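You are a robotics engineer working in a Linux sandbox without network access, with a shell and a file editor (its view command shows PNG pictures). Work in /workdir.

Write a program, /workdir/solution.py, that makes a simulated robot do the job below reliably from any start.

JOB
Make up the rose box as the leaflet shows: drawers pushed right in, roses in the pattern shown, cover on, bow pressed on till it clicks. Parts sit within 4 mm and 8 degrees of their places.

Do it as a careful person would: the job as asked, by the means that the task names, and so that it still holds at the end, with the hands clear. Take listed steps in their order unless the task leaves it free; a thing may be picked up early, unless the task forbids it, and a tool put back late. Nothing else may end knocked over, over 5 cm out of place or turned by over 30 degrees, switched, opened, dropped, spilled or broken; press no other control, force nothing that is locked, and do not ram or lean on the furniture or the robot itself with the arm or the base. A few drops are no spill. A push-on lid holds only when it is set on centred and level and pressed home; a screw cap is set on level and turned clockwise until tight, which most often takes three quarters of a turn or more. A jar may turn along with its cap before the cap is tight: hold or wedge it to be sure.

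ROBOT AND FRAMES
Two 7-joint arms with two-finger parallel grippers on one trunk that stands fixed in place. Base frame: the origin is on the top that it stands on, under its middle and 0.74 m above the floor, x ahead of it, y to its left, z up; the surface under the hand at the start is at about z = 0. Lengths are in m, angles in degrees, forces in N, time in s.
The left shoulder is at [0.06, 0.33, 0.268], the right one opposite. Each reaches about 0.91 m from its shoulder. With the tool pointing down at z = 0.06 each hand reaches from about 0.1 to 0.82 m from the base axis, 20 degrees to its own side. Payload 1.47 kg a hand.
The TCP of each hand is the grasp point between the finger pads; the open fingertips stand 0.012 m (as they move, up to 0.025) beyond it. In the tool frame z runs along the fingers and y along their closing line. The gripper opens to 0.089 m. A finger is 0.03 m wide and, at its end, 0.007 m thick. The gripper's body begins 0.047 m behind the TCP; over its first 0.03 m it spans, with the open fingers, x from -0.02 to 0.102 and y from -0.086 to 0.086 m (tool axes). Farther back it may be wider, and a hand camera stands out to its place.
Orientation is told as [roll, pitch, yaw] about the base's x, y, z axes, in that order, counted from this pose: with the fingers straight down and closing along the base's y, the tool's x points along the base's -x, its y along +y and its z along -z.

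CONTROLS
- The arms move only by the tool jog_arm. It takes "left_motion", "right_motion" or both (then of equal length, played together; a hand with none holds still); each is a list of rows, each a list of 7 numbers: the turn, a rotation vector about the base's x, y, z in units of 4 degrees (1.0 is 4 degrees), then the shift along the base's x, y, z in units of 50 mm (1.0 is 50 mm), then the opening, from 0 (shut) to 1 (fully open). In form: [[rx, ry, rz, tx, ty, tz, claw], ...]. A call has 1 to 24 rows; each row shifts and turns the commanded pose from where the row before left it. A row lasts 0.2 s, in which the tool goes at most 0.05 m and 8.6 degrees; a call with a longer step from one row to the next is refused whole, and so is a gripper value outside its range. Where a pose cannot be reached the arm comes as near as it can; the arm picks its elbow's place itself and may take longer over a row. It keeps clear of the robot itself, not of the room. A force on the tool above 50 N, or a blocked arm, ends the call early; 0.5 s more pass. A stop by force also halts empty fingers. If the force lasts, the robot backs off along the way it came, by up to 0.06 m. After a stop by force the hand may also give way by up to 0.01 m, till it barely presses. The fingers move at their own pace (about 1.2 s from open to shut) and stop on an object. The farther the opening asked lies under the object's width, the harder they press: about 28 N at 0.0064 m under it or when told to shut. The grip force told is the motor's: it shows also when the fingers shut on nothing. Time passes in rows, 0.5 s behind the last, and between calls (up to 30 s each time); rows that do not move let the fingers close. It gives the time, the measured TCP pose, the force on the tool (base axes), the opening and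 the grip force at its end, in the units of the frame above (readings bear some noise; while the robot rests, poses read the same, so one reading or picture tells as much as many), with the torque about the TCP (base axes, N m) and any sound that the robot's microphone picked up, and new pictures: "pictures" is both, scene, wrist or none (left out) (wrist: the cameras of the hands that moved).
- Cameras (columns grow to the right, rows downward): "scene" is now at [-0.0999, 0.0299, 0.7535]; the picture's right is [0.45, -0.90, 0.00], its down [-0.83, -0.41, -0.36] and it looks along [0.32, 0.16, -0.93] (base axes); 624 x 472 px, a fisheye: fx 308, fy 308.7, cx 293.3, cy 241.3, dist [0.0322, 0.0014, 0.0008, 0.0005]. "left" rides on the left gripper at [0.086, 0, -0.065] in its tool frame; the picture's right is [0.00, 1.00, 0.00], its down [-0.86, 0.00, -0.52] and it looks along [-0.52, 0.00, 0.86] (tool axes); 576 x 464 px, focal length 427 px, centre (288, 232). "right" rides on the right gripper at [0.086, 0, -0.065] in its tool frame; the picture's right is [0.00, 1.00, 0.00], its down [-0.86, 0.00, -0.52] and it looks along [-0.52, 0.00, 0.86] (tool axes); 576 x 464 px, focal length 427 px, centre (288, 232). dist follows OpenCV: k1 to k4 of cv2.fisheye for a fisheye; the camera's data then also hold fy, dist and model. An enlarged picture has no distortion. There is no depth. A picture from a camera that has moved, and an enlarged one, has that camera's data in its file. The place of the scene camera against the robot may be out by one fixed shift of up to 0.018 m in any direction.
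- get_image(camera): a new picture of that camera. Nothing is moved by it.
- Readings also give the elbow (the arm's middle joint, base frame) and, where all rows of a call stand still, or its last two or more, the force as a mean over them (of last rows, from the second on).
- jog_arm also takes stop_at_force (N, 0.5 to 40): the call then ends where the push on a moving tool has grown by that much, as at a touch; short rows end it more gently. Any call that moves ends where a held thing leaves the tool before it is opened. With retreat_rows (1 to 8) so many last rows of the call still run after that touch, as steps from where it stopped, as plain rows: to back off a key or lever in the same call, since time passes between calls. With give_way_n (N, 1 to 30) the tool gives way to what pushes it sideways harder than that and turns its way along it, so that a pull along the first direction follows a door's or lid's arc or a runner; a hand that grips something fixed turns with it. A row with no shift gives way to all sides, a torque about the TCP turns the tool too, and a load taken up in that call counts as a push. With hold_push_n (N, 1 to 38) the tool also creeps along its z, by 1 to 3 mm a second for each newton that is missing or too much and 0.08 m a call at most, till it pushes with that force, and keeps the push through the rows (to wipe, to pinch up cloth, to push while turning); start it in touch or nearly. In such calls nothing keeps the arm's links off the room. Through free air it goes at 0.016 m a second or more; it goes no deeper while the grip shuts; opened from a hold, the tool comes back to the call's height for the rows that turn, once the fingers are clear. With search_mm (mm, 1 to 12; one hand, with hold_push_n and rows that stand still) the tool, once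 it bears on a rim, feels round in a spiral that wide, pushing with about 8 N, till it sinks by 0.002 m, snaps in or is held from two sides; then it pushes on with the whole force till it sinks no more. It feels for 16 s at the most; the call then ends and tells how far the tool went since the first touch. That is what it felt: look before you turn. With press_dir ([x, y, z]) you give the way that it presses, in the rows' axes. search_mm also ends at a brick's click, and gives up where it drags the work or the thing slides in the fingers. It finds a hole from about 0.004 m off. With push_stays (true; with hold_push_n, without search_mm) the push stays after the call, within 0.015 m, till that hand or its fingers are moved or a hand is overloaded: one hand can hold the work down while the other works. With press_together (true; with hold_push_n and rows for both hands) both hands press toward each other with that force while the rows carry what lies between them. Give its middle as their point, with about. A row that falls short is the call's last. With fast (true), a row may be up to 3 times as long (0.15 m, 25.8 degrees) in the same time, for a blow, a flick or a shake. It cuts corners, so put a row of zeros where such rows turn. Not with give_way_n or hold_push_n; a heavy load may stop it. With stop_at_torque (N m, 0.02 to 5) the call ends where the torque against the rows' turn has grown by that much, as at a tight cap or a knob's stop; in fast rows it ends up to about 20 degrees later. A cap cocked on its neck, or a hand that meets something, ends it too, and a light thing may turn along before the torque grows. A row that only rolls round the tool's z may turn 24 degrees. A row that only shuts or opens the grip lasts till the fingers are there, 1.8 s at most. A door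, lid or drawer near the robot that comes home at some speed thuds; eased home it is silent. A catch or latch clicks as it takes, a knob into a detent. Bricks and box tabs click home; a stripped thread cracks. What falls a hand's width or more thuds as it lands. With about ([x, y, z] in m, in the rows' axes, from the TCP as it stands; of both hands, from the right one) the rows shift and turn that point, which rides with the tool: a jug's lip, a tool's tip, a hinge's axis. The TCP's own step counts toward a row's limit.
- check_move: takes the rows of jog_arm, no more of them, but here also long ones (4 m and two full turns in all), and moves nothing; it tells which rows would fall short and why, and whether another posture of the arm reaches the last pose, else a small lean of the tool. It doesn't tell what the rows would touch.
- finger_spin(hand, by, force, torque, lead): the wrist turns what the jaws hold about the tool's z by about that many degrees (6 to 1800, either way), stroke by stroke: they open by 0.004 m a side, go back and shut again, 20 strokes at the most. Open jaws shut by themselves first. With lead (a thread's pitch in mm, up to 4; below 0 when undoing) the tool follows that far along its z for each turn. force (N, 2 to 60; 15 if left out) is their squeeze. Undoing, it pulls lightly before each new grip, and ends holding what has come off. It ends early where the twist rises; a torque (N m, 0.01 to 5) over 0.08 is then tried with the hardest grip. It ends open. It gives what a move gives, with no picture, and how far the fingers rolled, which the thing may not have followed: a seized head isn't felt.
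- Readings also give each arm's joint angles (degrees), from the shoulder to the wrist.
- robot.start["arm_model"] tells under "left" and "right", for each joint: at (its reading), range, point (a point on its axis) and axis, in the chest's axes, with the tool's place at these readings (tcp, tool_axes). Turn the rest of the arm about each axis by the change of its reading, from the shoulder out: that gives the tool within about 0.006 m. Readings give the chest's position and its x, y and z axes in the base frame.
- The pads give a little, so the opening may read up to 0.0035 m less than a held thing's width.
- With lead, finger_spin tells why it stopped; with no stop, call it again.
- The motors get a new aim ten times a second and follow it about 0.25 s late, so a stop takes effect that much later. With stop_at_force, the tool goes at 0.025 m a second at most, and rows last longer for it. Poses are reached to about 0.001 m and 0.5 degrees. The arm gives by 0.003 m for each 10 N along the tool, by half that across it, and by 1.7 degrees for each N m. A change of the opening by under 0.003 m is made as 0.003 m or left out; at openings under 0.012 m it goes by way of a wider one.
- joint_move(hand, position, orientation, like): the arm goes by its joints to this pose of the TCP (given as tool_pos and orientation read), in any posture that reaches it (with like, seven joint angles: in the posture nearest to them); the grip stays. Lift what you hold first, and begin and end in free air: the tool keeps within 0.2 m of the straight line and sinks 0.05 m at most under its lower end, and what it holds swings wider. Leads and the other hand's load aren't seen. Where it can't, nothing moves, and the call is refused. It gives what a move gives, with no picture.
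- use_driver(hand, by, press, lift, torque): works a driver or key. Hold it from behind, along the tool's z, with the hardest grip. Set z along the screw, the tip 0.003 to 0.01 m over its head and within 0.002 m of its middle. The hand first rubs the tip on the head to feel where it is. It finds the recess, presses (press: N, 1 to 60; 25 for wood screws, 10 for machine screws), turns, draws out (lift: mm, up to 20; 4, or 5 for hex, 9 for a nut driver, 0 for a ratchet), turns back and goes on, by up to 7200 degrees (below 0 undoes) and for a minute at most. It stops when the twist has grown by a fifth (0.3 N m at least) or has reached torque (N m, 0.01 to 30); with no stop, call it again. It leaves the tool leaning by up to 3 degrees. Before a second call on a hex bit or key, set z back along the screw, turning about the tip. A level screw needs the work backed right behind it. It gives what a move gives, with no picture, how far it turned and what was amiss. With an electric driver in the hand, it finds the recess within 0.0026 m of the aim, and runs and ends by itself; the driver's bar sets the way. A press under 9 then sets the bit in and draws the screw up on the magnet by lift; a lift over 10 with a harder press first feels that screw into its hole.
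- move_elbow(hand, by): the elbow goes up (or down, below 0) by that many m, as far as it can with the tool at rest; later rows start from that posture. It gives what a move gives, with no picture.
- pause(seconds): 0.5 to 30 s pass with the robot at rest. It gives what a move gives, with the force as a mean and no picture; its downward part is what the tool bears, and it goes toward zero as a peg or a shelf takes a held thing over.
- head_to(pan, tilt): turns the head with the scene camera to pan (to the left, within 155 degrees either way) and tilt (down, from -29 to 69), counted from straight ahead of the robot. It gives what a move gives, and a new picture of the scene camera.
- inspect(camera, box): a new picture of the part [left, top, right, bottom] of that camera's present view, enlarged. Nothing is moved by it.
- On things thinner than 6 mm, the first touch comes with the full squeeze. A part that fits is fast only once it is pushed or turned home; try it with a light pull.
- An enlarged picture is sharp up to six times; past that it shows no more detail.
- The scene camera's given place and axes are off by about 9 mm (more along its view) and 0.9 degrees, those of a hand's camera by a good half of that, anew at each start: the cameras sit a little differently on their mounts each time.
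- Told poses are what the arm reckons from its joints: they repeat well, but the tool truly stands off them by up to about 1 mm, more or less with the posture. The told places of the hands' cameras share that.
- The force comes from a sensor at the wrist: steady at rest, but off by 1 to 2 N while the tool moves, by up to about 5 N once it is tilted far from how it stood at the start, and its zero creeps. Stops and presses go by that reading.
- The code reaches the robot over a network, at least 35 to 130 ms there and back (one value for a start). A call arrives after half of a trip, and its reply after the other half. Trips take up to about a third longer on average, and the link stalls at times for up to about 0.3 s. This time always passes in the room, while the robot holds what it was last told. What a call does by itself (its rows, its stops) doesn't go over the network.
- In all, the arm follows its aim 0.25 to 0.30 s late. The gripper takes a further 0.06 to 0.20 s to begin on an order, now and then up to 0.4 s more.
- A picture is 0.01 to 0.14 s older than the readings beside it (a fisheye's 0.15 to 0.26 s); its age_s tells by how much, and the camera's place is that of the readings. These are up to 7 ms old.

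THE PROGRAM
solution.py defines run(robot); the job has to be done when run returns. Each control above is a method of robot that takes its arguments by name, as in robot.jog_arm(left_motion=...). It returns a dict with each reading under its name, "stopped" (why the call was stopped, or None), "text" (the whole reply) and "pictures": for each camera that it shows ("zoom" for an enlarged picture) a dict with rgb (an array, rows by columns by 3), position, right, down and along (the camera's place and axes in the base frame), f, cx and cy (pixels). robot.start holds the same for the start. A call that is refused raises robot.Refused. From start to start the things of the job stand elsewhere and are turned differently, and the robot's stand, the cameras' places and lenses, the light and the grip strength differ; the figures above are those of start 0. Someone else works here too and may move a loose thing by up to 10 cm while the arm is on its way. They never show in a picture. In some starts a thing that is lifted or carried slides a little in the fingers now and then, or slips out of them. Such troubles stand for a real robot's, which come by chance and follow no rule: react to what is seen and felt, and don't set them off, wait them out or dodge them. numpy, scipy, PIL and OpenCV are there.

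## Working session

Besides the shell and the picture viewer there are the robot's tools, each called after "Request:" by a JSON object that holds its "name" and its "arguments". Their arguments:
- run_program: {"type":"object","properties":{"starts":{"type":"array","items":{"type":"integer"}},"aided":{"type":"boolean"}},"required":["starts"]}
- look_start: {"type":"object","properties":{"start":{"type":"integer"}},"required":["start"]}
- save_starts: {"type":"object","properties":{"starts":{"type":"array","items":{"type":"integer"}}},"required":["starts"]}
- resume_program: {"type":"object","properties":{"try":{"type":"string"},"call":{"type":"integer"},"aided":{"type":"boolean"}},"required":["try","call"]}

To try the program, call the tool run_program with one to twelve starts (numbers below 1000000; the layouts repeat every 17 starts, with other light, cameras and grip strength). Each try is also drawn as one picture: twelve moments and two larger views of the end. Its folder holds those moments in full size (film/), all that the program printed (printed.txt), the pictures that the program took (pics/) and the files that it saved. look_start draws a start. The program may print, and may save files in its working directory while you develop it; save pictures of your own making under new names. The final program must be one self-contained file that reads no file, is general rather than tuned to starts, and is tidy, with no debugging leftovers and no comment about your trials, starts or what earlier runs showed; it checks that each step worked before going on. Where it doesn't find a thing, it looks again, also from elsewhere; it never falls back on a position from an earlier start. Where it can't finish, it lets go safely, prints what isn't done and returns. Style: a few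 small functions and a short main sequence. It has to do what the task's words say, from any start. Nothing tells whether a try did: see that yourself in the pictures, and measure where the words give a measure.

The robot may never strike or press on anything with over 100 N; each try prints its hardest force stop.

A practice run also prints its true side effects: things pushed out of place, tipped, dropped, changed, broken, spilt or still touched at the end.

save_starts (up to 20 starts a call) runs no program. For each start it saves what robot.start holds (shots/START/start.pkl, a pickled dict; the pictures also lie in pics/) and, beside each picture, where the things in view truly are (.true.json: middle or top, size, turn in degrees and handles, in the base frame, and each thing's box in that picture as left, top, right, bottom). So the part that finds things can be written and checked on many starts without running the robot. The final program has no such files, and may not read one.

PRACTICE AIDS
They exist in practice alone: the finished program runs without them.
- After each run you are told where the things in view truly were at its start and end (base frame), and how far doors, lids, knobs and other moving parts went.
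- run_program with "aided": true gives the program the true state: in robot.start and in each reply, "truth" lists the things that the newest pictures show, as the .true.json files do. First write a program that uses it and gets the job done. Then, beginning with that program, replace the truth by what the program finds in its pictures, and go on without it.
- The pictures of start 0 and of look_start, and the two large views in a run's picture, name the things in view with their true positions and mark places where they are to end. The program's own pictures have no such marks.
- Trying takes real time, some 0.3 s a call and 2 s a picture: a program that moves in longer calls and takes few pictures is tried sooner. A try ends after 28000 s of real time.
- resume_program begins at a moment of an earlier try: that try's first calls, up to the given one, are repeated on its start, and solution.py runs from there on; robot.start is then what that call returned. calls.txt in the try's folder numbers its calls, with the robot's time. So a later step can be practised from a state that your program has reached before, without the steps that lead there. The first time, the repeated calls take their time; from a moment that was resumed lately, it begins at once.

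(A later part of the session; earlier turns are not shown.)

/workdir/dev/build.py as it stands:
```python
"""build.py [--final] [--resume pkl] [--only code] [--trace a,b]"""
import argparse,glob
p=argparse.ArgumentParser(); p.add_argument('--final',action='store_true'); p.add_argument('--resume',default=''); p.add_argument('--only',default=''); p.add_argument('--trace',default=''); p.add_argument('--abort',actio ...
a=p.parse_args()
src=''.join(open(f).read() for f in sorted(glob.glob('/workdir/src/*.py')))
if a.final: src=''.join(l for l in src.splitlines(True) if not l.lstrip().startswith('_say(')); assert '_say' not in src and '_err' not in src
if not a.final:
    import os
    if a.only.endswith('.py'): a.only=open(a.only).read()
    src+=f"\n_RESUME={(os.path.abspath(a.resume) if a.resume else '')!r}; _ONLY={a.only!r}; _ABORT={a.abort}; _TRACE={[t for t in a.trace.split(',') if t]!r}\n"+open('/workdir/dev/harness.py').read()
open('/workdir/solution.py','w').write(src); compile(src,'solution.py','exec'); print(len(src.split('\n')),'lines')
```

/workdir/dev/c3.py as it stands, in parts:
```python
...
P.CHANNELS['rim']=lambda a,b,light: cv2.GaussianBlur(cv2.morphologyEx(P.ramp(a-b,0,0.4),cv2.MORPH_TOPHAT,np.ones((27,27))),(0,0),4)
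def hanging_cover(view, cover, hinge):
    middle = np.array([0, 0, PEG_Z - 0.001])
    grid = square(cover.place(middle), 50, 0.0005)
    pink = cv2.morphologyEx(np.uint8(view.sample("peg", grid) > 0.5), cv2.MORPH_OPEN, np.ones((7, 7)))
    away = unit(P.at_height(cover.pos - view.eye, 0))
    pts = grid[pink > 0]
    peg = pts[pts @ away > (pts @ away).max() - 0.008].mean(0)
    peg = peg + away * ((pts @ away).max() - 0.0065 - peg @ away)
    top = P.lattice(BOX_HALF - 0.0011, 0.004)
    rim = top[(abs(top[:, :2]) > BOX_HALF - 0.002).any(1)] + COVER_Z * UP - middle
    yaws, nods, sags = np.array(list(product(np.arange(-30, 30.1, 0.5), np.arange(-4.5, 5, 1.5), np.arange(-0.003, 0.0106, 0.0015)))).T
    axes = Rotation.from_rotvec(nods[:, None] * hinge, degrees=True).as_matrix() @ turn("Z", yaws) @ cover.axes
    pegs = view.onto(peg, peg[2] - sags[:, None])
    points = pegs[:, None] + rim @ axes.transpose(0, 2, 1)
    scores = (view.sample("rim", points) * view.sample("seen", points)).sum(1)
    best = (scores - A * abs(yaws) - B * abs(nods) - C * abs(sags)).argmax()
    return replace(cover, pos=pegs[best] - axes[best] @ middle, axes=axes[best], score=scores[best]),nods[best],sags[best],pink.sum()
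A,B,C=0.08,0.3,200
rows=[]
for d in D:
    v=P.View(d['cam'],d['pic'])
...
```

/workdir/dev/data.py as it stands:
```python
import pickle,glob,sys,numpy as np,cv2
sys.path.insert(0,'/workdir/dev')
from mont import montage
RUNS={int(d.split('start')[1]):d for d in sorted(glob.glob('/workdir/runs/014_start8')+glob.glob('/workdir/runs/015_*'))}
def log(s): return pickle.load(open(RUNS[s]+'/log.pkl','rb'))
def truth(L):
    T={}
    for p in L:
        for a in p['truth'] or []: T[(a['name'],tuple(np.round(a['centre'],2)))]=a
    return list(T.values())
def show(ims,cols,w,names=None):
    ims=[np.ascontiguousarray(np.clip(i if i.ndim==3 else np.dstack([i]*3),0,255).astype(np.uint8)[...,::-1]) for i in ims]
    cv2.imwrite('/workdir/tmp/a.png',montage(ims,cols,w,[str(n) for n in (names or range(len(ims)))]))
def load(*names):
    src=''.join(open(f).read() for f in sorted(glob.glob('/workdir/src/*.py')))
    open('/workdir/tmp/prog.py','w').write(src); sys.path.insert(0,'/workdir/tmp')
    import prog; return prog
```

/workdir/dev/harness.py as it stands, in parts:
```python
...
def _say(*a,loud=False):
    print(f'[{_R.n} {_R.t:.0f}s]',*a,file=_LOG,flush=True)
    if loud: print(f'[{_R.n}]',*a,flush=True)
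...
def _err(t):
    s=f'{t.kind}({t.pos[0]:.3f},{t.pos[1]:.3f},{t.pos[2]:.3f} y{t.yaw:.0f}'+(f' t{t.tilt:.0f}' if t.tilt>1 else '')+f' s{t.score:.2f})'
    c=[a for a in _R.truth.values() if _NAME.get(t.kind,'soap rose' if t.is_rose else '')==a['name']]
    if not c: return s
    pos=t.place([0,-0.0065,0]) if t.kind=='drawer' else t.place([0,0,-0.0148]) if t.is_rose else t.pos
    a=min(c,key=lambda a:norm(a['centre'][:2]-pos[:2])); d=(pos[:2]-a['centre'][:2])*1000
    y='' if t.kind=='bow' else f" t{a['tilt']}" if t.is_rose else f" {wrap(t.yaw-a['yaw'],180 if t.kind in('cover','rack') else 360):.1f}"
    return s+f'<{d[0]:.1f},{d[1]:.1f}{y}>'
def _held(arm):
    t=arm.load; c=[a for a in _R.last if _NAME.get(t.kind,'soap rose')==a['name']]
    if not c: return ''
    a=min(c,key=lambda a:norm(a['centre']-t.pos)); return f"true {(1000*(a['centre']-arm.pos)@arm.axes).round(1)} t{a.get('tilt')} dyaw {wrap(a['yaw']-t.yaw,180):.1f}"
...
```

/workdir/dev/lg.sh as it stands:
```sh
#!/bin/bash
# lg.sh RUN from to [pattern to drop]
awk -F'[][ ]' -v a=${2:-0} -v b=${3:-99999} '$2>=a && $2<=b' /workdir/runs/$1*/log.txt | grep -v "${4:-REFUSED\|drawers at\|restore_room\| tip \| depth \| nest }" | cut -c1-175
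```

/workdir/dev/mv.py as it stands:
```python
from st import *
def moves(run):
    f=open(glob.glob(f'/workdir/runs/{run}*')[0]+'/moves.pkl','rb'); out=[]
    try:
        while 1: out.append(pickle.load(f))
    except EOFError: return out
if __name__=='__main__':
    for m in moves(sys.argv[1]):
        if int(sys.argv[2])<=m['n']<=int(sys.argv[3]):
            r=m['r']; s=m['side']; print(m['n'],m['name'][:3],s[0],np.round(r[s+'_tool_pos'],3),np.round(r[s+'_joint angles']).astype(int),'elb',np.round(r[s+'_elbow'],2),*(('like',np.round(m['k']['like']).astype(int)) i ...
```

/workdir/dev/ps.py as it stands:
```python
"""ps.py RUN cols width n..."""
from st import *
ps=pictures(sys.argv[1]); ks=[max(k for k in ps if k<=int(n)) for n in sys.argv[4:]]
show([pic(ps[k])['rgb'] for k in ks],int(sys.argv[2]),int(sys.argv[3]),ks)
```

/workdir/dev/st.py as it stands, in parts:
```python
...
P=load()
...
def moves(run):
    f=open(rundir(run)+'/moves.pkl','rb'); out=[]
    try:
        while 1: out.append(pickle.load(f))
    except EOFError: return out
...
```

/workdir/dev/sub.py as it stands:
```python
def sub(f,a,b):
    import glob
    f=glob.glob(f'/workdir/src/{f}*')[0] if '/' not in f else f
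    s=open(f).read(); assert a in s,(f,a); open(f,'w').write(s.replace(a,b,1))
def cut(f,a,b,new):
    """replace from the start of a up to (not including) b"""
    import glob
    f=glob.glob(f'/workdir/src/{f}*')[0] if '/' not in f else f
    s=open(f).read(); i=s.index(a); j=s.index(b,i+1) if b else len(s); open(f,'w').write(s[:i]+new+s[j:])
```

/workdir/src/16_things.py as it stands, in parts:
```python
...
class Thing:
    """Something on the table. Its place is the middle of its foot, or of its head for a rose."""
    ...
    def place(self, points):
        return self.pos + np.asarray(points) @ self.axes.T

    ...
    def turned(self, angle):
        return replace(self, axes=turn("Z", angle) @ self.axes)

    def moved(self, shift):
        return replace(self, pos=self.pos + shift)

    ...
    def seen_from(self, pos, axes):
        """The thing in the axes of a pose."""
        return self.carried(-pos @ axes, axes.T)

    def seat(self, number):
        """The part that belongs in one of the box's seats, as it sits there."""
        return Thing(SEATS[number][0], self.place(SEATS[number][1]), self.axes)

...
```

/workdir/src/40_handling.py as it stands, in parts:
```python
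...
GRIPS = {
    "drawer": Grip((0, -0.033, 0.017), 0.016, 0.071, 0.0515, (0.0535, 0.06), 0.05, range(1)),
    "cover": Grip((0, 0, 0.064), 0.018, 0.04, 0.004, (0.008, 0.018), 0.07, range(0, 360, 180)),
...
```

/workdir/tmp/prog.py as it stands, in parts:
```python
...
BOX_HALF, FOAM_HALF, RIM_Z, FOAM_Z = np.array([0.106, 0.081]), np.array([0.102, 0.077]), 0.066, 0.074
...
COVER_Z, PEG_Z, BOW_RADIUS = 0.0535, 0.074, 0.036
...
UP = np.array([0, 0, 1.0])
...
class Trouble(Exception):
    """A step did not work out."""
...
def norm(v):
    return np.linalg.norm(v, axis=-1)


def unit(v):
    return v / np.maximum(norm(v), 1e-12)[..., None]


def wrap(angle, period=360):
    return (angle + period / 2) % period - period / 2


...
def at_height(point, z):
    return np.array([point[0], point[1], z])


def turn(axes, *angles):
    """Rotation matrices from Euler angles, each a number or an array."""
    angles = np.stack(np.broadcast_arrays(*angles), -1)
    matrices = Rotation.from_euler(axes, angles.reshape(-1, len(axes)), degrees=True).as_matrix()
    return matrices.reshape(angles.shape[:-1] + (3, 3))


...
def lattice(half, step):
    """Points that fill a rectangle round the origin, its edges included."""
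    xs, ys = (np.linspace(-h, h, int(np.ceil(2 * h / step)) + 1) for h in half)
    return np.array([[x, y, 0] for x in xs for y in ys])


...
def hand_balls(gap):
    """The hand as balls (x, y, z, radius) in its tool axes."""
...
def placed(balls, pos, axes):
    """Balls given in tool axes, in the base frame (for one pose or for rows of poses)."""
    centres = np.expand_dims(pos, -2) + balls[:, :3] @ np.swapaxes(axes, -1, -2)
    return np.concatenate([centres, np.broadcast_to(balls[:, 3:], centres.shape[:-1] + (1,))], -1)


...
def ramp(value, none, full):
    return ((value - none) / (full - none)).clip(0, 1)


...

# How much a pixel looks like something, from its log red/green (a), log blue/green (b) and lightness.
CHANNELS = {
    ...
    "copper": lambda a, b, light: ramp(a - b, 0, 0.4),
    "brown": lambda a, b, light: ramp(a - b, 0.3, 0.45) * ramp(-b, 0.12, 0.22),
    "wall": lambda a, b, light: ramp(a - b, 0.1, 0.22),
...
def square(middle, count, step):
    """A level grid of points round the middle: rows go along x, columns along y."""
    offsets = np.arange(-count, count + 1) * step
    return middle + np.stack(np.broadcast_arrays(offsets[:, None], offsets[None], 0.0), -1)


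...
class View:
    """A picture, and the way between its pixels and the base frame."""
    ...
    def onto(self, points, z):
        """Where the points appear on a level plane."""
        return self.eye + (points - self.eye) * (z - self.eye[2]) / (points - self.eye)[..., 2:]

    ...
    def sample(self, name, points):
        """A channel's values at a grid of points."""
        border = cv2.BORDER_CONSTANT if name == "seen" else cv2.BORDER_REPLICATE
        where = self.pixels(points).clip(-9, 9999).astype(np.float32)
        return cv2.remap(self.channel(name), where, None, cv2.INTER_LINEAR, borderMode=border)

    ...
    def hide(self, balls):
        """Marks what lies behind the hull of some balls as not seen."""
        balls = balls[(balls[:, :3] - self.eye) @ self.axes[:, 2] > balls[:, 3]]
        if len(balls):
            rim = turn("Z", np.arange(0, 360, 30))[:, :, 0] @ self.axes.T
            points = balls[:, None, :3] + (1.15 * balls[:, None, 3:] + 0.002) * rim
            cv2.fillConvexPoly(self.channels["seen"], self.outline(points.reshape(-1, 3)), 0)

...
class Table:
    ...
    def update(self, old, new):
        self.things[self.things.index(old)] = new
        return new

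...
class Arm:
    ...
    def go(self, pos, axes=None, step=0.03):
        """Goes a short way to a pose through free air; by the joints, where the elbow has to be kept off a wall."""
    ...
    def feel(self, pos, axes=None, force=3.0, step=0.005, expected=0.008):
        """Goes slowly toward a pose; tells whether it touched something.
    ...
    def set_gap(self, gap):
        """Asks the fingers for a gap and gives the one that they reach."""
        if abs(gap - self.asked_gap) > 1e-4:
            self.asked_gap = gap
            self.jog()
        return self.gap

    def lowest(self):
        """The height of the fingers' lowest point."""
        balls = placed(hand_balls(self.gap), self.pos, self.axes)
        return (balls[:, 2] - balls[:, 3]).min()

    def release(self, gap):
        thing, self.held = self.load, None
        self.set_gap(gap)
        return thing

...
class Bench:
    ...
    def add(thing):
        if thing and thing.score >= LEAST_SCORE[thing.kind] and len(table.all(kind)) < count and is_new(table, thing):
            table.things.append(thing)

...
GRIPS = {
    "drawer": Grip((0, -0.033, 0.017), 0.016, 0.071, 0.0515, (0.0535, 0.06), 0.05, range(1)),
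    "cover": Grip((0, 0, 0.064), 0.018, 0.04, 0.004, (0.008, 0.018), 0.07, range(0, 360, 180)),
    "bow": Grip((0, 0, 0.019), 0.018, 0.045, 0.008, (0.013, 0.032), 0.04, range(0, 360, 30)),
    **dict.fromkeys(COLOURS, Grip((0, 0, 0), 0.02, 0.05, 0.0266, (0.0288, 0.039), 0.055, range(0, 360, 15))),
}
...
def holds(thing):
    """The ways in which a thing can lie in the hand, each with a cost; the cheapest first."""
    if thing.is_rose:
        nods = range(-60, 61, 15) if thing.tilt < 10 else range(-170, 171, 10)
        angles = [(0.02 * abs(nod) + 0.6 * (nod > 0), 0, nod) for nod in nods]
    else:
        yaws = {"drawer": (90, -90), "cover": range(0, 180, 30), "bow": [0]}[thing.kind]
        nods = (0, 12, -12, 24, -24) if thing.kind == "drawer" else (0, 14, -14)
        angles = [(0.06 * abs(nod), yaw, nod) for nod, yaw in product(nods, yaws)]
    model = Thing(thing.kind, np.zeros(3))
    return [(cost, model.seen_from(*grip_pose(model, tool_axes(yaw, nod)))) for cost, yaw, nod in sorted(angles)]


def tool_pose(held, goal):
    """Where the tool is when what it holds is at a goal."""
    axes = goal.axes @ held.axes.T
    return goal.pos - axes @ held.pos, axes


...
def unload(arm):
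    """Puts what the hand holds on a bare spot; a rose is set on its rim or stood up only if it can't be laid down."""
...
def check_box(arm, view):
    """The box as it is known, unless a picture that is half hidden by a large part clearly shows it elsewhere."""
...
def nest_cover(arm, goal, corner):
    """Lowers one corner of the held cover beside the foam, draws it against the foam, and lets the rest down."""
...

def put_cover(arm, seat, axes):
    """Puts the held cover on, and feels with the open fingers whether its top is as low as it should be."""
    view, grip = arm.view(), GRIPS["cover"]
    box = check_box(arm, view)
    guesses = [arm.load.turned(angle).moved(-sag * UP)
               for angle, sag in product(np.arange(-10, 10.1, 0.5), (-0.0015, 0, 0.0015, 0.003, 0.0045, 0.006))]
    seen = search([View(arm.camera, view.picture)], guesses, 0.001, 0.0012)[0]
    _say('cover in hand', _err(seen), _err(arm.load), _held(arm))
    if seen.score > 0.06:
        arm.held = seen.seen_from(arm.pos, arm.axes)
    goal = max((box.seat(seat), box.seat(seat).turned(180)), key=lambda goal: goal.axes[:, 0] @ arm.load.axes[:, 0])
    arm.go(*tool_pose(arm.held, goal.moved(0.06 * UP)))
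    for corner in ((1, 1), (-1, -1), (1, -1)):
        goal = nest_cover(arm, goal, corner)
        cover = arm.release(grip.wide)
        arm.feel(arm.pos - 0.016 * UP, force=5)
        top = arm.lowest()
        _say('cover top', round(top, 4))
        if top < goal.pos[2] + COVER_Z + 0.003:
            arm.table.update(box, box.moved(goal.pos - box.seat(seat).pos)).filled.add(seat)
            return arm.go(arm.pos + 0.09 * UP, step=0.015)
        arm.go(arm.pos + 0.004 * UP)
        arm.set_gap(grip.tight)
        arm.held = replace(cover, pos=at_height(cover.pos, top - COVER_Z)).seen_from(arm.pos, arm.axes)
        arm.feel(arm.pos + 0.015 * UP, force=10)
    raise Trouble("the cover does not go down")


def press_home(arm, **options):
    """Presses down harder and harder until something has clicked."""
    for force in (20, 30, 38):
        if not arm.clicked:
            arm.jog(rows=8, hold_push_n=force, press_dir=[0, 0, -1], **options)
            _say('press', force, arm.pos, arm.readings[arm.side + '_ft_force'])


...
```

```bash
cd /workdir/dev && cat > e2.py <<'E'
from sub import *
sub('15','''    "brown": lambda''','''    "rim": lambda a, b, light: lines(ramp(a - b, 0, 0.4)),
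    "brown": lambda''')
sub('15','''# How much a pixel looks like''','''def lines(image):
    """The narrow bright parts of an image, strongest along their middle."""
    return cv2.GaussianBlur(cv2.morphologyEx(image, cv2.MORPH_TOPHAT, np.ones((27, 27))), (0, 0), 4)


# How much a pixel looks like''')
s=open('../src/16_things.py').read().rstrip('\n')
s+='''


def hanging_cover(view, cover, hinge):
    """A held cover by its peg and its rim: it may have turned, slid, and tipped about the fingers' closing line."""
    top, away = (PEG_Z - 0.001) * UP, unit(at_height(cover.pos - view.eye, 0))
    grid = square(cover.place(top), 50, 0.0005)
    pink = cv2.morphologyEx(np.uint8(view.sample("peg", grid) > 0.5), cv2.MORPH_OPEN, np.ones((7, 7))) > 0
    peg = cover.place(top) + away * (((grid[pink] - cover.place(top)) @ away).max() - 0.0065 if pink.any() else 0)
    rim = lattice(BOX_HALF - 0.0011, 0.004)
    rim = rim[(abs(rim[:, :2]) > BOX_HALF - 0.002).any(1)] + (COVER_Z - 0.002) * UP
    yaws, nods, sags = np.array(list(product(np.arange(-30, 30.1, 0.5), range(-4, 5, 2), np.arange(-3, 11) / 1000))).T
    axes = Rotation.from_rotvec(nods[:, None] * hinge, degrees=True).as_matrix() @ turn("Z", yaws) @ cover.axes
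    places = view.onto(peg, peg[2] - sags[:, None]) - axes @ top
    points = places[:, None] + rim @ axes.transpose(0, 2, 1)
    scores = (view.sample("rim", points) * view.sample("seen", points)).sum(1)
    best = (scores - 0.6 * abs(yaws).clip(0, 4) - 0.05 * abs(yaws) - 0.3 * abs(nods) - 80 * abs(sags)).argmax()
    shift = places[best] - cover.pos
    return replace(cover, pos=cover.pos + shift * ramp(norm(shift), 0.002, 0.005), axes=axes[best])
'''
open('../src/16_things.py','w').write(s)
cut('50','''def put_cover(arm''','''def press_home''','''def put_cover(arm, seat, axes):
    """Puts the held cover on, and feels with the open fingers whether its top is as low as it should be.

    If it isn't, even from the opposite corner, the cover goes back on the table to be taken anew.
    """
    view, grip = arm.view(), GRIPS["cover"]
    box = check_box(arm, view)
    _say('cover in hand', _err(hanging_cover(view, arm.load, arm.axes[:, 1])), _err(arm.load), _held(arm))
    arm.held = hanging_cover(view, arm.load, arm.axes[:, 1]).seen_from(arm.pos, arm.axes)
    goal = max((box.seat(seat), box.seat(seat).turned(180)), key=lambda goal: goal.axes[:, 0] @ arm.load.axes[:, 0])
    arm.go(*tool_pose(arm.held, goal.moved(0.06 * UP)))
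    for corner in ((1, 1), (-1, -1)):
        goal = nest_cover(arm, goal, corner)
        cover = arm.release(grip.wide)
        arm.feel(arm.pos - 0.016 * UP, force=5)
        top = arm.lowest()
        _say('cover top', round(top, 4))
        if top < goal.pos[2] + COVER_Z + 0.003:
            arm.table.update(box, box.moved(goal.pos - box.seat(seat).pos)).filled.add(seat)
            return arm.go(arm.pos + 0.09 * UP, step=0.015)
        arm.go(arm.pos + 0.004 * UP)
        arm.set_gap(grip.tight)
        arm.held = replace(cover, pos=at_height(cover.pos, top - COVER_Z)).seen_from(arm.pos, arm.axes)
        arm.feel(arm.pos + 0.015 * UP, force=10)
    arm.go(arm.pos + 0.07 * UP, step=0.012)
    unload(arm)
    raise Trouble("the cover does not go down")


''')
E
cat sub.py; python3 e2.py; cd ..; python3 dev/build.py --abort; cd dev; cat > c5.py <<'E'
from st import *
D=pickle.load(open('/workdir/tmp/covers.pkl','rb'))
Y=[];E=[]
for d in D:
    v=P.View(d['cam'],d['pic'])
    hand=P.placed(P.hand_balls(0.014),d['pos'],d['axes']); m=P.hand_balls(0.014)
    for s in(-1,1): v.hide(hand[(s*m[:,1]>0)&(m[:,0]<0.05)&(m[:,2]>-0.06)])
    c=P.Thing('cover',d['load']).turned(d['yaw']); e=P.hanging_cover(v,c,d['axes'][:,1])
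    y=P.wrap(e.yaw-c.yaw)+d['dyaw']; p=(e.place([0,0,0.037])-d['pos'])@d['axes']*1000-d['true']*1000
    Y.append(y);E.append(p)
    if abs(y)>1.9 or abs(p).max()>2.8: print(d['run'],d['n'],round(y,1),p.round(1),round(e.tilt),d['tilt'],d['dyaw'],d['true']*1000)
print(np.std(Y),np.mean(E,0),np.std(E,0))
E
python3 c5.py
```

```text
def sub(f,a,b):
    import glob
    f=glob.glob(f'/workdir/src/{f}*')[0] if '/' not in f else f
    s=open(f).read(); assert a in s,(f,a); open(f,'w').write(s.replace(a,b,1))
def cut(f,a,b,new):
    """replace from the start of a up to (not including) b"""
    import glob
    f=glob.glob(f'/workdir/src/{f}*')[0] if '/' not in f else f
    s=open(f).read(); i=s.index(a); j=s.index(b,i+1) if b else len(s); open(f,'w').write(s[:i]+new+s[j:])
2412 lines
034_start10 537 -0.3 [-3.3 -0.1 -0.1] 2 0 -0.3 [ 0.7  0.2 45.2]
036_start0 434 -0.2 [-3.3  0.4  1.7] 2 1 -1.2 [ 0.8 -0.2 45.6]
039_start41 708 0.2 [ 8.4 -0.3 -0. ] 0 0 0.2 [-2.1  0.6 46.3]
039_start42 547 -0.5 [-3.7  0.   2. ] 2 0 -0.5 [-1.6  0.1 45.4]
040_start25 554 -2.3 [-7.2 -0.4  4.8] 4 0 -2.2 [ 5.5 -0.2 45.8]
040_start25 603 -4.2 [-1.1  1.   2.3] 4 4 -4.1 [ 4.7  0.1 54.4]
041_start51 466 -0.5 [-3.8  0.   3. ] 2 0 -1.5 [-0.3  0.1 45.9]
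041_start54 362 2.3 [ 0.6 -0.  -0.3] 2 1 0.3 [-0.6 -0.2 45.1]
047_start78 444 0.1 [-3.5  0.1  3. ] 2 0 0.1 [-0.4  0.2 43.8]
047_start82 437 0.3 [-3.5 -0.9  1. ] 2 0 0.3 [ 0.5  0.6 44.5]
047_start84 378 0.3 [ 1.1  0.  -3.8] 0 0 -0.7 [-0.6 -0.3 48.2]
048_start116 421 -1.3 [ 3.2  0.2 -3. ] 2 0 -1.3 [ 0.4 -0.5 44.7]
048_start144 391 -0.2 [-4.6  0.   2.2] 2 0 -0.2 [ 6.6  0.2 44.8]
048_start92 429 -1.5 [ 3.4  1.4 -2. ] 2 0 5.0 [ 3.5 -0.1 45.9]
048_start92 536 -1.9 [ 3.2  1.4 -1.1] 0 2 1.1 [14.5  0.6 45.6]
0.9775046892894087 [-0.14790786  0.1069836   0.24896127] [2.01509505 0.52544215 1.15849027]
```

```bash
cd /workdir/dev && cat > e3.py <<'E'
from sub import *
cut('16','def hanging_cover',None,'''def hanging_cover(view, cover):
    """A held cover as its rim shows it: it may have turned about its peg, and slid down between the fingers."""
    rim = lattice(BOX_HALF - 0.0011, 0.004)
    rim = rim[(abs(rim[:, :2]) > BOX_HALF - 0.002).any(1)] + (COVER_Z - 0.001) * UP
    yaws, sags = np.array(list(product(np.arange(-40, 40.1, 0.5), np.arange(-0.003, 0.0105, 0.001)))).T
    points = cover.pos - sags[:, None, None] * UP + rim @ (turn("Z", yaws) @ cover.axes).transpose(0, 2, 1)
    scores = (view.sample("rim", points) * view.sample("seen", points)).sum(1)
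    best = (scores - 0.6 * abs(yaws).clip(0, 4) - 0.05 * abs(yaws) - 200 * abs(sags)).argmax()
    return cover.turned(yaws[best]).moved(-sags[best] * UP)
''')
s=open('../src/50_fitting.py').read().replace('hanging_cover(view, arm.load, arm.axes[:, 1])','hanging_cover(view, arm.load)'); open('../src/50_fitting.py','w').write(s)
E
python3 e3.py; cd ..; python3 dev/build.py --abort; cd dev; sed -i "s/P.hanging_cover(v,c,d\['axes'\]\[:,1\])/P.hanging_cover(v,c)/" c5.py; python3 c5.py
```

```text
2405 lines
036_start9 423 -0.1 [ 1.  -0.1  3. ] 0 0 1.4 [-1.2  0.5 43.9]
038_start18 404 -0.1 [-2.   0.1  4. ] 0 0 -0.1 [ 1.9 -0.1 44.9]
038_start19 614 -0.3 [-4.  1.  0.] 0 1 0.7 [ 3.3 -0.7 45. ]
038_start19 671 -4.3 [-13.    0.2  -0. ] 0 3 9.2 [12.   0.9 51.9]
038_start24 392 -0.4 [ 0.6 -0.8  9. ] 0 0 -0.4 [-1.6  0.4 45.1]
038_start25 753 -1.8 [ 0.9 -0.3  4. ] 0 1 -0.3 [-0.9 -0.2 45.7]
039_start34 447 -1.2 [-0.   0.1  3. ] 0 0 -1.2 [-0.2 -0.2 44.7]
039_start42 547 -7.0 [1.  0.1 1. ] 0 0 -0.5 [-1.6  0.1 45.4]
040_start25 554 -2.2 [-0.5 -0.  -1.9] 0 0 -2.2 [ 5.5 -0.2 45.8]
040_start25 603 -4.1 [ 2.1  1.1 -2.5] 0 4 -4.1 [ 4.7  0.1 54.4]
040_start41 403 1.3 [1.4 0.  5. ] 0 0 1.3 [-1.1  0.2 45.6]
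040_start58 472 -0.1 [1.  0.2 3. ] 0 1 -7.1 [-1.5  0.  45.3]
040_start59 577 0.3 [-2.2  0.1  8.7] 0 0 0.3 [-6.9 -0.2 45.6]
040_start76 396 0.7 [-2.5 -0.1  9.7] 0 0 0.2 [-6.6  0.3 45.1]
041_start51 466 -2.5 [0.9 0.2 0. ] 0 0 -1.5 [-0.3  0.1 45.9]
041_start61 523 -1.0 [ 1. -0.  3.] 0 0 0.0 [-0.9 -0.2 44.6]
041_start93 490 -2.9 [ 4.2 -0.  -4.1] 0 3 -1.9 [ 3.3  0.2 48.1]
041_start93 547 2.2 [ 2.8 -0.7 -1.7] 0 1 -7.8 [ 5.6 -0.6 51.5]
047_start78 444 5.1 [1. 0. 0.] 0 0 0.1 [-0.4  0.2 43.8]
048_start92 429 -2.5 [-3.1  1.7  1.1] 0 0 5.0 [ 3.5 -0.1 45.9]
048_start92 482 -2.1 [-10.1   2.6  -4.9] 0 4 4.4 [ 8.8 -0.2 46.3]
048_start92 536 1.1 [-14.8   2.7   7.4] 0 2 1.1 [14.5  0.6 45.6]
1.5331294588194433 [-0.35225952  0.14737262  1.23584076] [2.7037906  0.62262291 2.30260177]
```

```bash
cd /workdir/dev && cat > e3.py <<'E'
from sub import *
cut('16','def hanging_cover',None,'''def cover_twist(view, cover, hinge):
    """By how much a held cover has turned about its peg, by its rim, which may also hang low or tip about a hinge."""
    rim = lattice(BOX_HALF - 0.0011, 0.004)
    rim = rim[(abs(rim[:, :2]) > BOX_HALF - 0.002).any(1)]
    yaws, nods, sags = np.array(list(product(np.arange(-40, 40.1, 0.5), range(-4, 5), np.arange(-3, 12) / 1000))).T
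    axes = Rotation.from_rotvec(nods[:, None] * hinge, degrees=True).as_matrix() @ turn("Z", yaws) @ cover.axes
    points = cover.pos + (COVER_Z - sags[:, None, None]) * UP + rim @ axes.transpose(0, 2, 1)
    scores = (view.sample("rim", points) * view.sample("seen", points)).sum(1)
    return yaws[(scores - 0.6 * abs(yaws).clip(0, 4) - 0.05 * abs(yaws) - 0.3 * abs(nods) - 80 * abs(sags)).argmax()]
''')
sub('50','''    _say('cover in hand', _err(hanging_cover(view, arm.load)), _err(arm.load), _held(arm))
    arm.held = hanging_cover(view, arm.load).seen_from(arm.pos, arm.axes)
''','''    twist = cover_twist(view, arm.load, arm.axes[:, 1])
    _say('cover in hand', _err(arm.load.turned(twist)), _err(arm.load), _held(arm))
    arm.held = arm.load.turned(twist).seen_from(arm.pos, arm.axes)
''')
E
python3 e3.py; cd ..; python3 dev/build.py --abort; cd dev; sed -i "s/P.hanging_cover(v,c)/c.turned(P.cover_twist(v,c,d['axes'][:,1]))/; s/ or abs(p).max()>2.8//" c5.py; time python3 c5.py
```

```text
2406 lines
038_start19 671 -4.3 [-13.    0.1  -6. ] 0 3 9.2 [12.   0.9 51.9]
039_start42 547 -6.5 [1.  0.1 1. ] 0 0 -0.5 [-1.6  0.1 45.4]
040_start25 554 -2.2 [-0. -0.  0.] 0 0 -2.2 [ 5.5 -0.2 45.8]
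040_start25 603 -4.1 [ 0.6  1.1 -8.3] 0 4 -4.1 [ 4.7  0.1 54.4]
041_start54 362 2.3 [ 1. -0.  0.] 0 1 0.3 [-0.6 -0.2 45.1]
041_start61 523 -2.0 [ 1. -0. -1.] 0 0 0.0 [-0.9 -0.2 44.6]
041_start93 490 -2.9 [ 4.4 -0.  -3.1] 0 3 -1.9 [ 3.3  0.2 48.1]
048_start92 429 -2.5 [-3.2  1.7 -0.9] 0 0 5.0 [ 3.5 -0.1 45.9]
048_start92 482 -4.1 [-10.    2.6  -1.9] 0 4 4.4 [ 8.8 -0.2 46.3]
048_start92 536 -4.4 [-15.    2.7  -0.6] 0 2 1.1 [14.5  0.6 45.6]
1.4809604147309274 [-0.31201616  0.14610291 -0.45425188] [2.68269831 0.62264017 1.50526801]
real	0m26.838s
user	0m23.667s
sys	0m4.966s
```

```bash
cd /workdir/dev && cat > c6.py <<'E'
from st import *
from itertools import product
D=[d for d in pickle.load(open('/workdir/tmp/covers.pkl','rb')) if (d['run'],d['n']) not in [('038_start19',671),('040_start25',603),('041_start93',490),('048_start92',482),('048_start92',536)]]
G=yaws,nods,sags=np.array(list(product(np.arange(-40, 40.1, 0.5), range(-4, 5,2), np.arange(-3, 12,1.5) / 1000))).T
R=[]
for d in D:
    v=P.View(d['cam'],d['pic'])
    hand=P.placed(P.hand_balls(0.014),d['pos'],d['axes']); m=P.hand_balls(0.014)
    for s in(-1,1): v.hide(hand[(s*m[:,1]>0)&(m[:,0]<0.05)&(m[:,2]>-0.06)])
    c=P.Thing('cover',d['load']).turned(d['yaw'])
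    rim = P.lattice(P.BOX_HALF - 0.0011, 0.004); rim = rim[(abs(rim[:, :2]) > P.BOX_HALF - 0.002).any(1)]
    axes = P.Rotation.from_rotvec(nods[:, None] * d['axes'][:,1], degrees=True).as_matrix() @ P.turn("Z", yaws) @ c.axes
    pts = c.pos + (P.COVER_Z - sags[:, None, None]) * P.UP + rim @ axes.transpose(0, 2, 1)
    seen=v.sample('seen',pts); R.append(((v.sample('rim',pts)*seen).sum(1),seen.sum(1)))
for b,A,A2 in product((0,0.1,0.2),(0.4,0.8),(0.05,0.15)):
    Y=np.array([yaws[(s-b*n-A*abs(yaws).clip(0,4)-A2*abs(yaws)-0.3*abs(nods)-80*abs(sags)).argmax()]+d['dyaw'] for d,(s,n) in zip(D,R)])
    i=np.argsort(-abs(Y))[:3]; print(b,A,A2,Y.std().round(2),[(D[k]['run'],D[k]['n'],round(float(Y[k]),1)) for k in i])
E
python3 c6.py
```

```text
0 0.4 0.05 1.23 [('039_start42', 547, -6.5), ('048_start92', 429, -2.5), ('038_start24', 392, -2.4)]
0 0.4 0.15 1.23 [('039_start42', 547, -6.5), ('048_start92', 429, -2.5), ('038_start24', 392, -2.4)]
0 0.8 0.05 1.43 [('041_start93', 547, -7.3), ('039_start42', 547, -6.5), ('048_start92', 429, -2.5)]
0 0.8 0.15 1.24 [('041_start93', 547, -7.3), ('048_start92', 429, -2.5), ('041_start54', 362, 2.3)]
0.1 0.4 0.05 1.26 [('039_start42', 547, -7.0), ('048_start92', 429, -2.5), ('038_start24', 392, -2.4)]
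0.1 0.4 0.15 1.16 [('039_start42', 547, -6.0), ('048_start92', 429, -2.5), ('041_start54', 362, 2.3)]
0.1 0.8 0.05 1.27 [('041_start93', 547, -7.8), ('048_start92', 429, -2.5), ('041_start54', 362, 2.3)]
0.1 0.8 0.15 1.28 [('041_start93', 547, -7.8), ('048_start92', 429, -2.5), ('041_start54', 362, 2.3)]
0.2 0.4 0.05 1.18 [('039_start42', 547, -6.0), ('048_start92', 429, -2.5), ('041_start54', 362, 2.3)]
0.2 0.4 0.15 1.29 [('041_start93', 547, -7.8), ('048_start92', 429, -2.5), ('041_start54', 362, 2.3)]
0.2 0.8 0.05 1.28 [('041_start93', 547, -7.8), ('048_start92', 429, -2.5), ('041_start54', 362, 2.3)]
0.2 0.8 0.15 1.26 [('041_start93', 547, -7.8), ('048_start92', 429, -2.5), ('041_start54', 362, 2.3)]
```

```bash
cd /workdir/dev && cat > e4.py <<'E'
from sub import *
sub('16','''range(-4, 5), np.arange(-3, 12) / 1000))).T''','''range(-4, 5, 2), np.arange(-2, 8) * 0.0015))).T''')
sub('16','''0.05 * abs(yaws) - 0.3''','''0.08 * abs(yaws) - 0.3''')
sub('40','''"cover": range(0, 180, 30), "bow"''','''"cover": range(0, 180, 36), "bow"''')
E
python3 e4.py; bash lg.sh 048_start161 50 330 | cut -c1-190 | head -64
```

```text
[56 100s] surveyed walls [0.71, 0.85, 2.0] missing {} real 101s
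[56 100s] == make_room real 101 cpu 17
[56 100s] room 5.6 [0. 0. 0.] [cover(0.241,0.102,0.000 y-5 s0.50)<-0.8,-0.9 0.2>] left 3
[56 100s] set aside cover(0.241,0.102,0.000 y-5 s0.50)<-0.8,-0.9 0.2> right [ 0.17 -0.49  0.  ] 3.0 166
[62 138s] hover cover(0.241,0.103,0.000 y-5 s0.59)<-0.7,-0.2 0.4> [ 0.0002 -0.0005  0.    ] 0.9
[74 166s] TROUBLE there is no room to put the cover down | unload:1687 < set_aside:1673 < clear_away:2085 < <genexpr>:2101
[108 226s] surveyed walls [0.71, 0.85, 2.0] missing {} real 390s
[108 226s] == make_room real 390 cpu 118
[108 226s] room 2.2 [0. 0. 0.] [] left 1
[108 226s] == fetch [12 13] real 392 cpu 119
[108 226s] plan drawer(0.417,0.104,0.000 y176 s0.64)<-1.3,-0.8 0.8> left 13 2.0 180
[114 239s] hover drawer(0.417,0.104,0.000 y176 s0.72)<-1.7,-0.6 0.8> [-0.0002  0.0002  0.    ] 0.54
[118 246s]    text: stopped in row 5 (left hand): the held thing left the tool; the commanded pose is now the measured one
[118 246s] TROUBLE the left hand has lost hold of the drawer | call:872 < jog:890 < go:904 < take:1606
[151 304s] surveyed walls [0.71, 0.85, 2.0] missing {} real 481s
[151 304s] == make_room real 481 cpu 130
[151 304s] room 2.4 [0. 0. 0.] [] left 2
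[151 304s] == fetch [12 13] real 484 cpu 132
[151 304s] plan drawer(0.415,0.109,0.000 y176 s0.67)<-0.2,-0.4 0.4> left 13 3.4 180
[157 319s] hover drawer(0.416,0.109,0.000 y176 s0.72)<0.3,-0.3 0.4> [ 0.0006 -0.0001  0.    ] 0.56
[164 332s] check_box 0.0014 0.29 0.29
[174 350s] drawer out 0.0401 -0.0004
[184 368s] drawer out -0.0006 -0.0012
[184 368s] == fetch [12] real 552 cpu 134
[184 368s] plan drawer(0.498,0.075,0.000 y-180 s0.62)<-0.4,-0.1 0.0> left 12 4.0 180
[190 374s] hover drawer(0.497,0.074,0.000 y-179 s0.74)<-1.4,-1.2 0.6> [-0.0004  0.0008  0.    ] 0.54
[194 381s] TROUBLE the left hand has lost hold of the drawer | call:872 < jog:890 < go:904 < take:1606
[195 381s]    text: stopped in row 1 (left hand): the held thing left the tool; the commanded pose is now the measured one
[229 438s] surveyed walls [0.71, 0.85, 2.0] missing {} real 635s
[229 438s] == make_room real 635 cpu 145
[229 438s] room 2.2 [0. 0. 0.] [] left 1
[229 438s] == fetch [12] real 637 cpu 146
[229 438s] plan drawer(0.497,0.072,0.000 y-179 s0.60)<-0.3,-0.3 0.2> left 12 4.0 180
[235 455s] hover drawer(0.497,0.072,0.000 y-179 s0.72)<-0.0,-0.2 0.2> [0.0005 0.0006 0.    ] 0.52
[240 463s]    text: stopped in row 2 (left hand): the held thing left the tool; the commanded pose is now the measured one
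[240 463s] TROUBLE the left hand has lost hold of the drawer | call:872 < jog:890 < go:904 < take:1607
[273 520s] surveyed walls [0.71, 0.85, 2.0] missing {} real 726s
[273 520s] == make_room real 726 cpu 157
[273 520s] room 2.2 [0. 0. 0.] [] left 1
[273 520s] == fetch [12] real 727 cpu 158
[273 520s] plan drawer(0.491,0.099,0.000 y176 s0.64)<-0.4,-0.2 -0.2> left 12 4.1 180
[279 532s] hover drawer(0.491,0.099,0.000 y176 s0.70)<-1.1,-0.4 0.4> [-0.0007  0.0003  0.    ] 0.53
[286 545s] check_box 0.0018 0.76 0.76
[296 563s] drawer out 0.0406 -0.0003
[306 583s] drawer out -0.0018 0.0
[313 609s] == fetch [0 1 2 3] real 823 cpu 170
[313 609s] plan purple(0.423,0.332,0.019 y84 t80 s0.79)<-0.7,-0.2 t80> left 2 5.3 160
[321 622s] hover purple(0.423,0.333,0.019 y84 t80 s0.67)<-0.6,0.3 t80> [ 0.0001 -0.0003  0.    ] 0.69
```

```bash
cd /workdir/dev && python3 mv.py 048_start161 66 76 | cut -c1-170; grep REFUSED ../runs/048_start161/log.txt | head -5 | cut -c1-200; python3 -c "
from st import *
for run,ns in (('048_start161',[116,117,118,159,160,161,192,193,194,195,237,238,239,240,281,282,283]),):
  for m in moves(run):
    if m['n'] in ns: r=m['r']; print(m['n'],r['left_tool_pos'],r['left_finger_gap'],r['left_grasp_force'],r['left_ft_force'],r['left_ft_torque'])
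"; grep -c "lost hold of the drawer" ../runs/0[34]*/printed.txt | grep -v ":0"
```

```text
66 jog r [0.246 0.102 0.151] [  28   11   35  118    8   58 -117] elb [ 0.13 -0.26  0.55] [ 0.   0.  -2.8] 0.0141 
67 jog r [0.245 0.102 0.192] [  27    8   35  115    9   64 -117] elb [ 0.12 -0.26  0.55] [ 0.1 -0.3 -3.2] 0.0141 
68 joi r [0.366 0.136 0.318] [ 32   3  19 105  21  58 -77] elb [ 0.11 -0.28  0.56] like [ 39   3  12 105  21  58 -77] 
69 joi r [ 0.318 -0.168  0.536] [  3 -44  19 107   4  90  69] elb [-0.11 -0.32  0.52] like [  4 -44  18 107   4  90  69] 
70 joi r [ 0.194 -0.623  0.408] [-65 -26   3 111  -5  97 120] elb [ 0.03 -0.26  0.56] like [-65 -25   3 111  -5  97 120] 
71 joi r [ 0.173 -0.494  0.192] [-77 -46  21 157  10  81 158] elb [ 0.04 -0.15  0.51] like [-78 -46  21 157  11  81 158] 
72 jog r [ 0.174 -0.494  0.114] [-76 -38  25 166  14  64 159] elb [ 0.05 -0.19  0.53] [-0.3 -0.2 -2.6] 0.0141 STOP
73 jog r [ 0.174 -0.494  0.113] [-76 -38  25 166  14  64 159] elb [ 0.05 -0.19  0.53] [ 0.  -0.4 -2.1] 0.0141 STOP
74 jog r [ 0.173 -0.493  0.192] [-77 -46  21 157  10  81 159] elb [ 0.04 -0.16  0.51] [-0.4 -0.3 -2.9] 0.0141 
75 jog r [ 0.173 -0.494  0.201] [-77 -46  20 155  10  82 158] elb [ 0.04 -0.15  0.51] [-0.3 -0.4 -2.8] 0.0141 
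76 joi r [ 0.102 -0.596  0.426] [-77 -45   3 124  -8  91  -8] elb [ 0.03 -0.16  0.51] like [-81 -45   5 124  -6  91 -10] 
116 [0.4188, 0.1366, 0.0325] 0.0707 0.0 [-0.2, 0.0, -0.1] [0.01, -0.02, -0.01]
117 [0.4188, 0.1366, 0.0328] 0.055 12.9 [0.2, 0.1, 0.0] [-0.02, -0.01, 0.0]
118 [0.4191, 0.1368, 0.0824] 0.0518 0.1 [-0.1, 0.1, -0.3] [-0.01, 0.0, -0.02]
159 [0.4188, 0.1416, 0.0337] 0.0707 0.0 [-0.2, 0.1, -0.4] [0.0, -0.02, 0.0]
160 [0.4187, 0.1414, 0.0339] 0.0557 12.7 [-0.1, 0.3, 0.7] [0.05, 0.04, 0.0]
161 [0.4183, 0.1422, 0.0831] 0.0557 12.1 [-0.1, 0.0, -1.2] [0.03, -0.01, -0.02]
192 [0.4961, 0.1076, 0.0317] 0.0707 0.1 [0.0, 0.1, 0.0] [-0.01, -0.01, 0.0]
193 [0.4962, 0.1076, 0.032] 0.055 13.1 [-0.1, 0.2, 0.1] [-0.06, -0.02, -0.01]
194 [0.4962, 0.107, 0.0834] 0.0531 0.5 [-0.1, 0.0, 0.0] [0.02, -0.02, -0.01]
195 [0.4962, 0.1071, 0.0828] 0.0518 0.0 [0.1, 0.1, -0.2] [0.0, 0.0, -0.01]
237 [0.4968, 0.1061, 0.0328] 0.0707 0.0 [0.0, 0.1, -0.2] [-0.02, -0.01, -0.01]
238 [0.4967, 0.1061, 0.033] 0.0557 12.8 [0.3, 0.0, -0.2] [0.0, -0.03, -0.02]
239 [0.4973, 0.1063, 0.083] 0.0557 12.6 [0.2, 0.2, -1.0] [0.01, 0.04, 0.0]
240 [0.4971, 0.106, 0.1238] 0.0518 0.1 [0.0, 0.1, -0.2] [-0.02, 0.0, -0.01]
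281 [0.4923, 0.1327, 0.033] 0.0707 0.0 [0.2, 0.1, -0.3] [0.0, 0.02, -0.01]
282 [0.4923, 0.1326, 0.0333] 0.0557 12.7 [0.0, -0.1, 0.1] [0.03, 0.0, -0.01]
283 [0.4925, 0.1325, 0.0833] 0.0557 13.1 [0.3, 0.3, -1.0] [-0.03, 0.04, -0.01]
../runs/035_start14/printed.txt:1
../runs/036_start7/printed.txt:1
../runs/038_start25/printed.txt:1
../runs/038_start31/printed.txt:1
../runs/039_start41/printed.txt:1
../runs/039_start42/printed.txt:1
../runs/047_start110/printed.txt:1
../runs/047_start72/printed.txt:1
../runs/047_start82/printed.txt:1
../runs/048_start127/printed.txt:1
../runs/048_start161/printed.txt:3
```

```bash
cd /workdir/dev && cat > t3.py <<'E'
from st import *
import os
rows=[]
for d in sorted(glob.glob('/workdir/runs/0[34]*')):
    run=os.path.basename(d)
    if not os.path.exists(d+'/moves.pkl') or not os.path.exists(d+'/printed.txt'): continue
    f=[]; 
    for m in moves(run):
        s=m['side']; r=m['r']
        if s and s+'_finger_gap' in r and 0.0535<r[s+'_finger_gap']<0.059 and r[s+'_grasp_force']>3: f.append(r[s+'_grasp_force'])
    t=open(d+'/printed.txt').read()
    if f: rows.append((round(float(np.median(f)),1),run,t.count('hold of the drawer'),t.count('lost hold')))
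rows.sort()
print(len(rows)); print(' '.join(f"{r[0]}{'*'*r[2]}{'+'*(r[3]-r[2])}" for r in rows))
E
python3 t3.py; grep -rn "spoil\|crush\|dent" ../runs/*/printed.txt | head -3; ls ../*.md ../dev/*.md 2>/dev/null
```

```text
85
5.0 8.5 8.5+ 8.6 8.8 8.8 9.5 9.6+++ 10.0 10.0 10.1 10.3 10.3 10.3 10.3 10.3 10.3*+ 10.4 10.4+ 10.4* 10.4 10.4 10.4 10.4* 10.4 10.4 10.4* 10.5 10.5 10.5 10.5 10.5 10.5 10.5 10.5 10.5* 10.6* 10.6 10.6 10.6+ 10.8* 10.8 11.2 11.6+ 12.0 12.2 12.2 12.4 12.5 12.5 12.6 12.6 12.6 12.6 12.6 12.6 12.7+ 12.7*** 12.8 12.8 12.8* 12.8 12.8 12.9 13.1 13.5 13.6 13.7 13.7 13.7* 13.9* 13.9 14.1 14.2 14.2 14.4 15.0 15.4 15.4 26.1 27.9 27.9 27.9 27.9 28.0
```

```bash
cd /workdir/dev && python3 ps.py 048_start161 3 430 114 164 190
```

```text
(no output)
```

View /workdir/tmp/a.png

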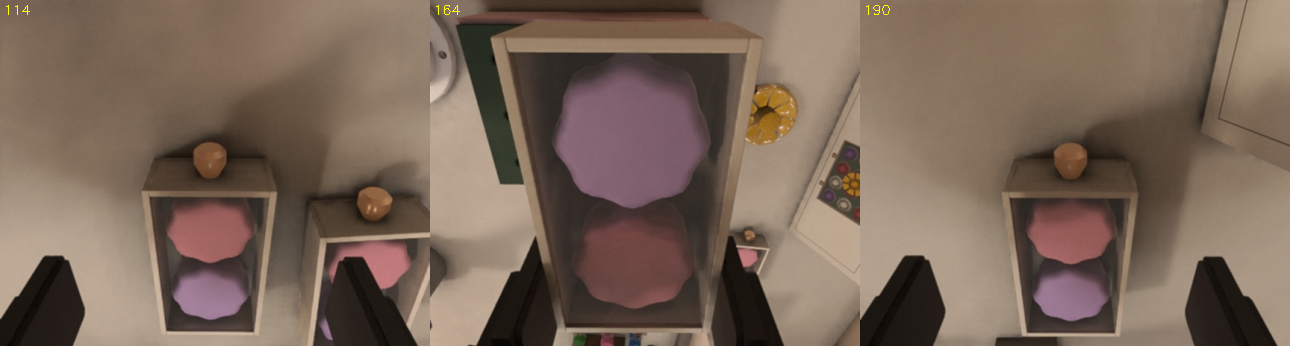

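```bash
cd /workdir && sed -i 's/0.071, 0.0515, (0.0535, 0.06)/0.071, 0.0495, (0.0525, 0.06)/' src/40_handling.py && python3 dev/build.py --abort
```

```text
2406 lines
```

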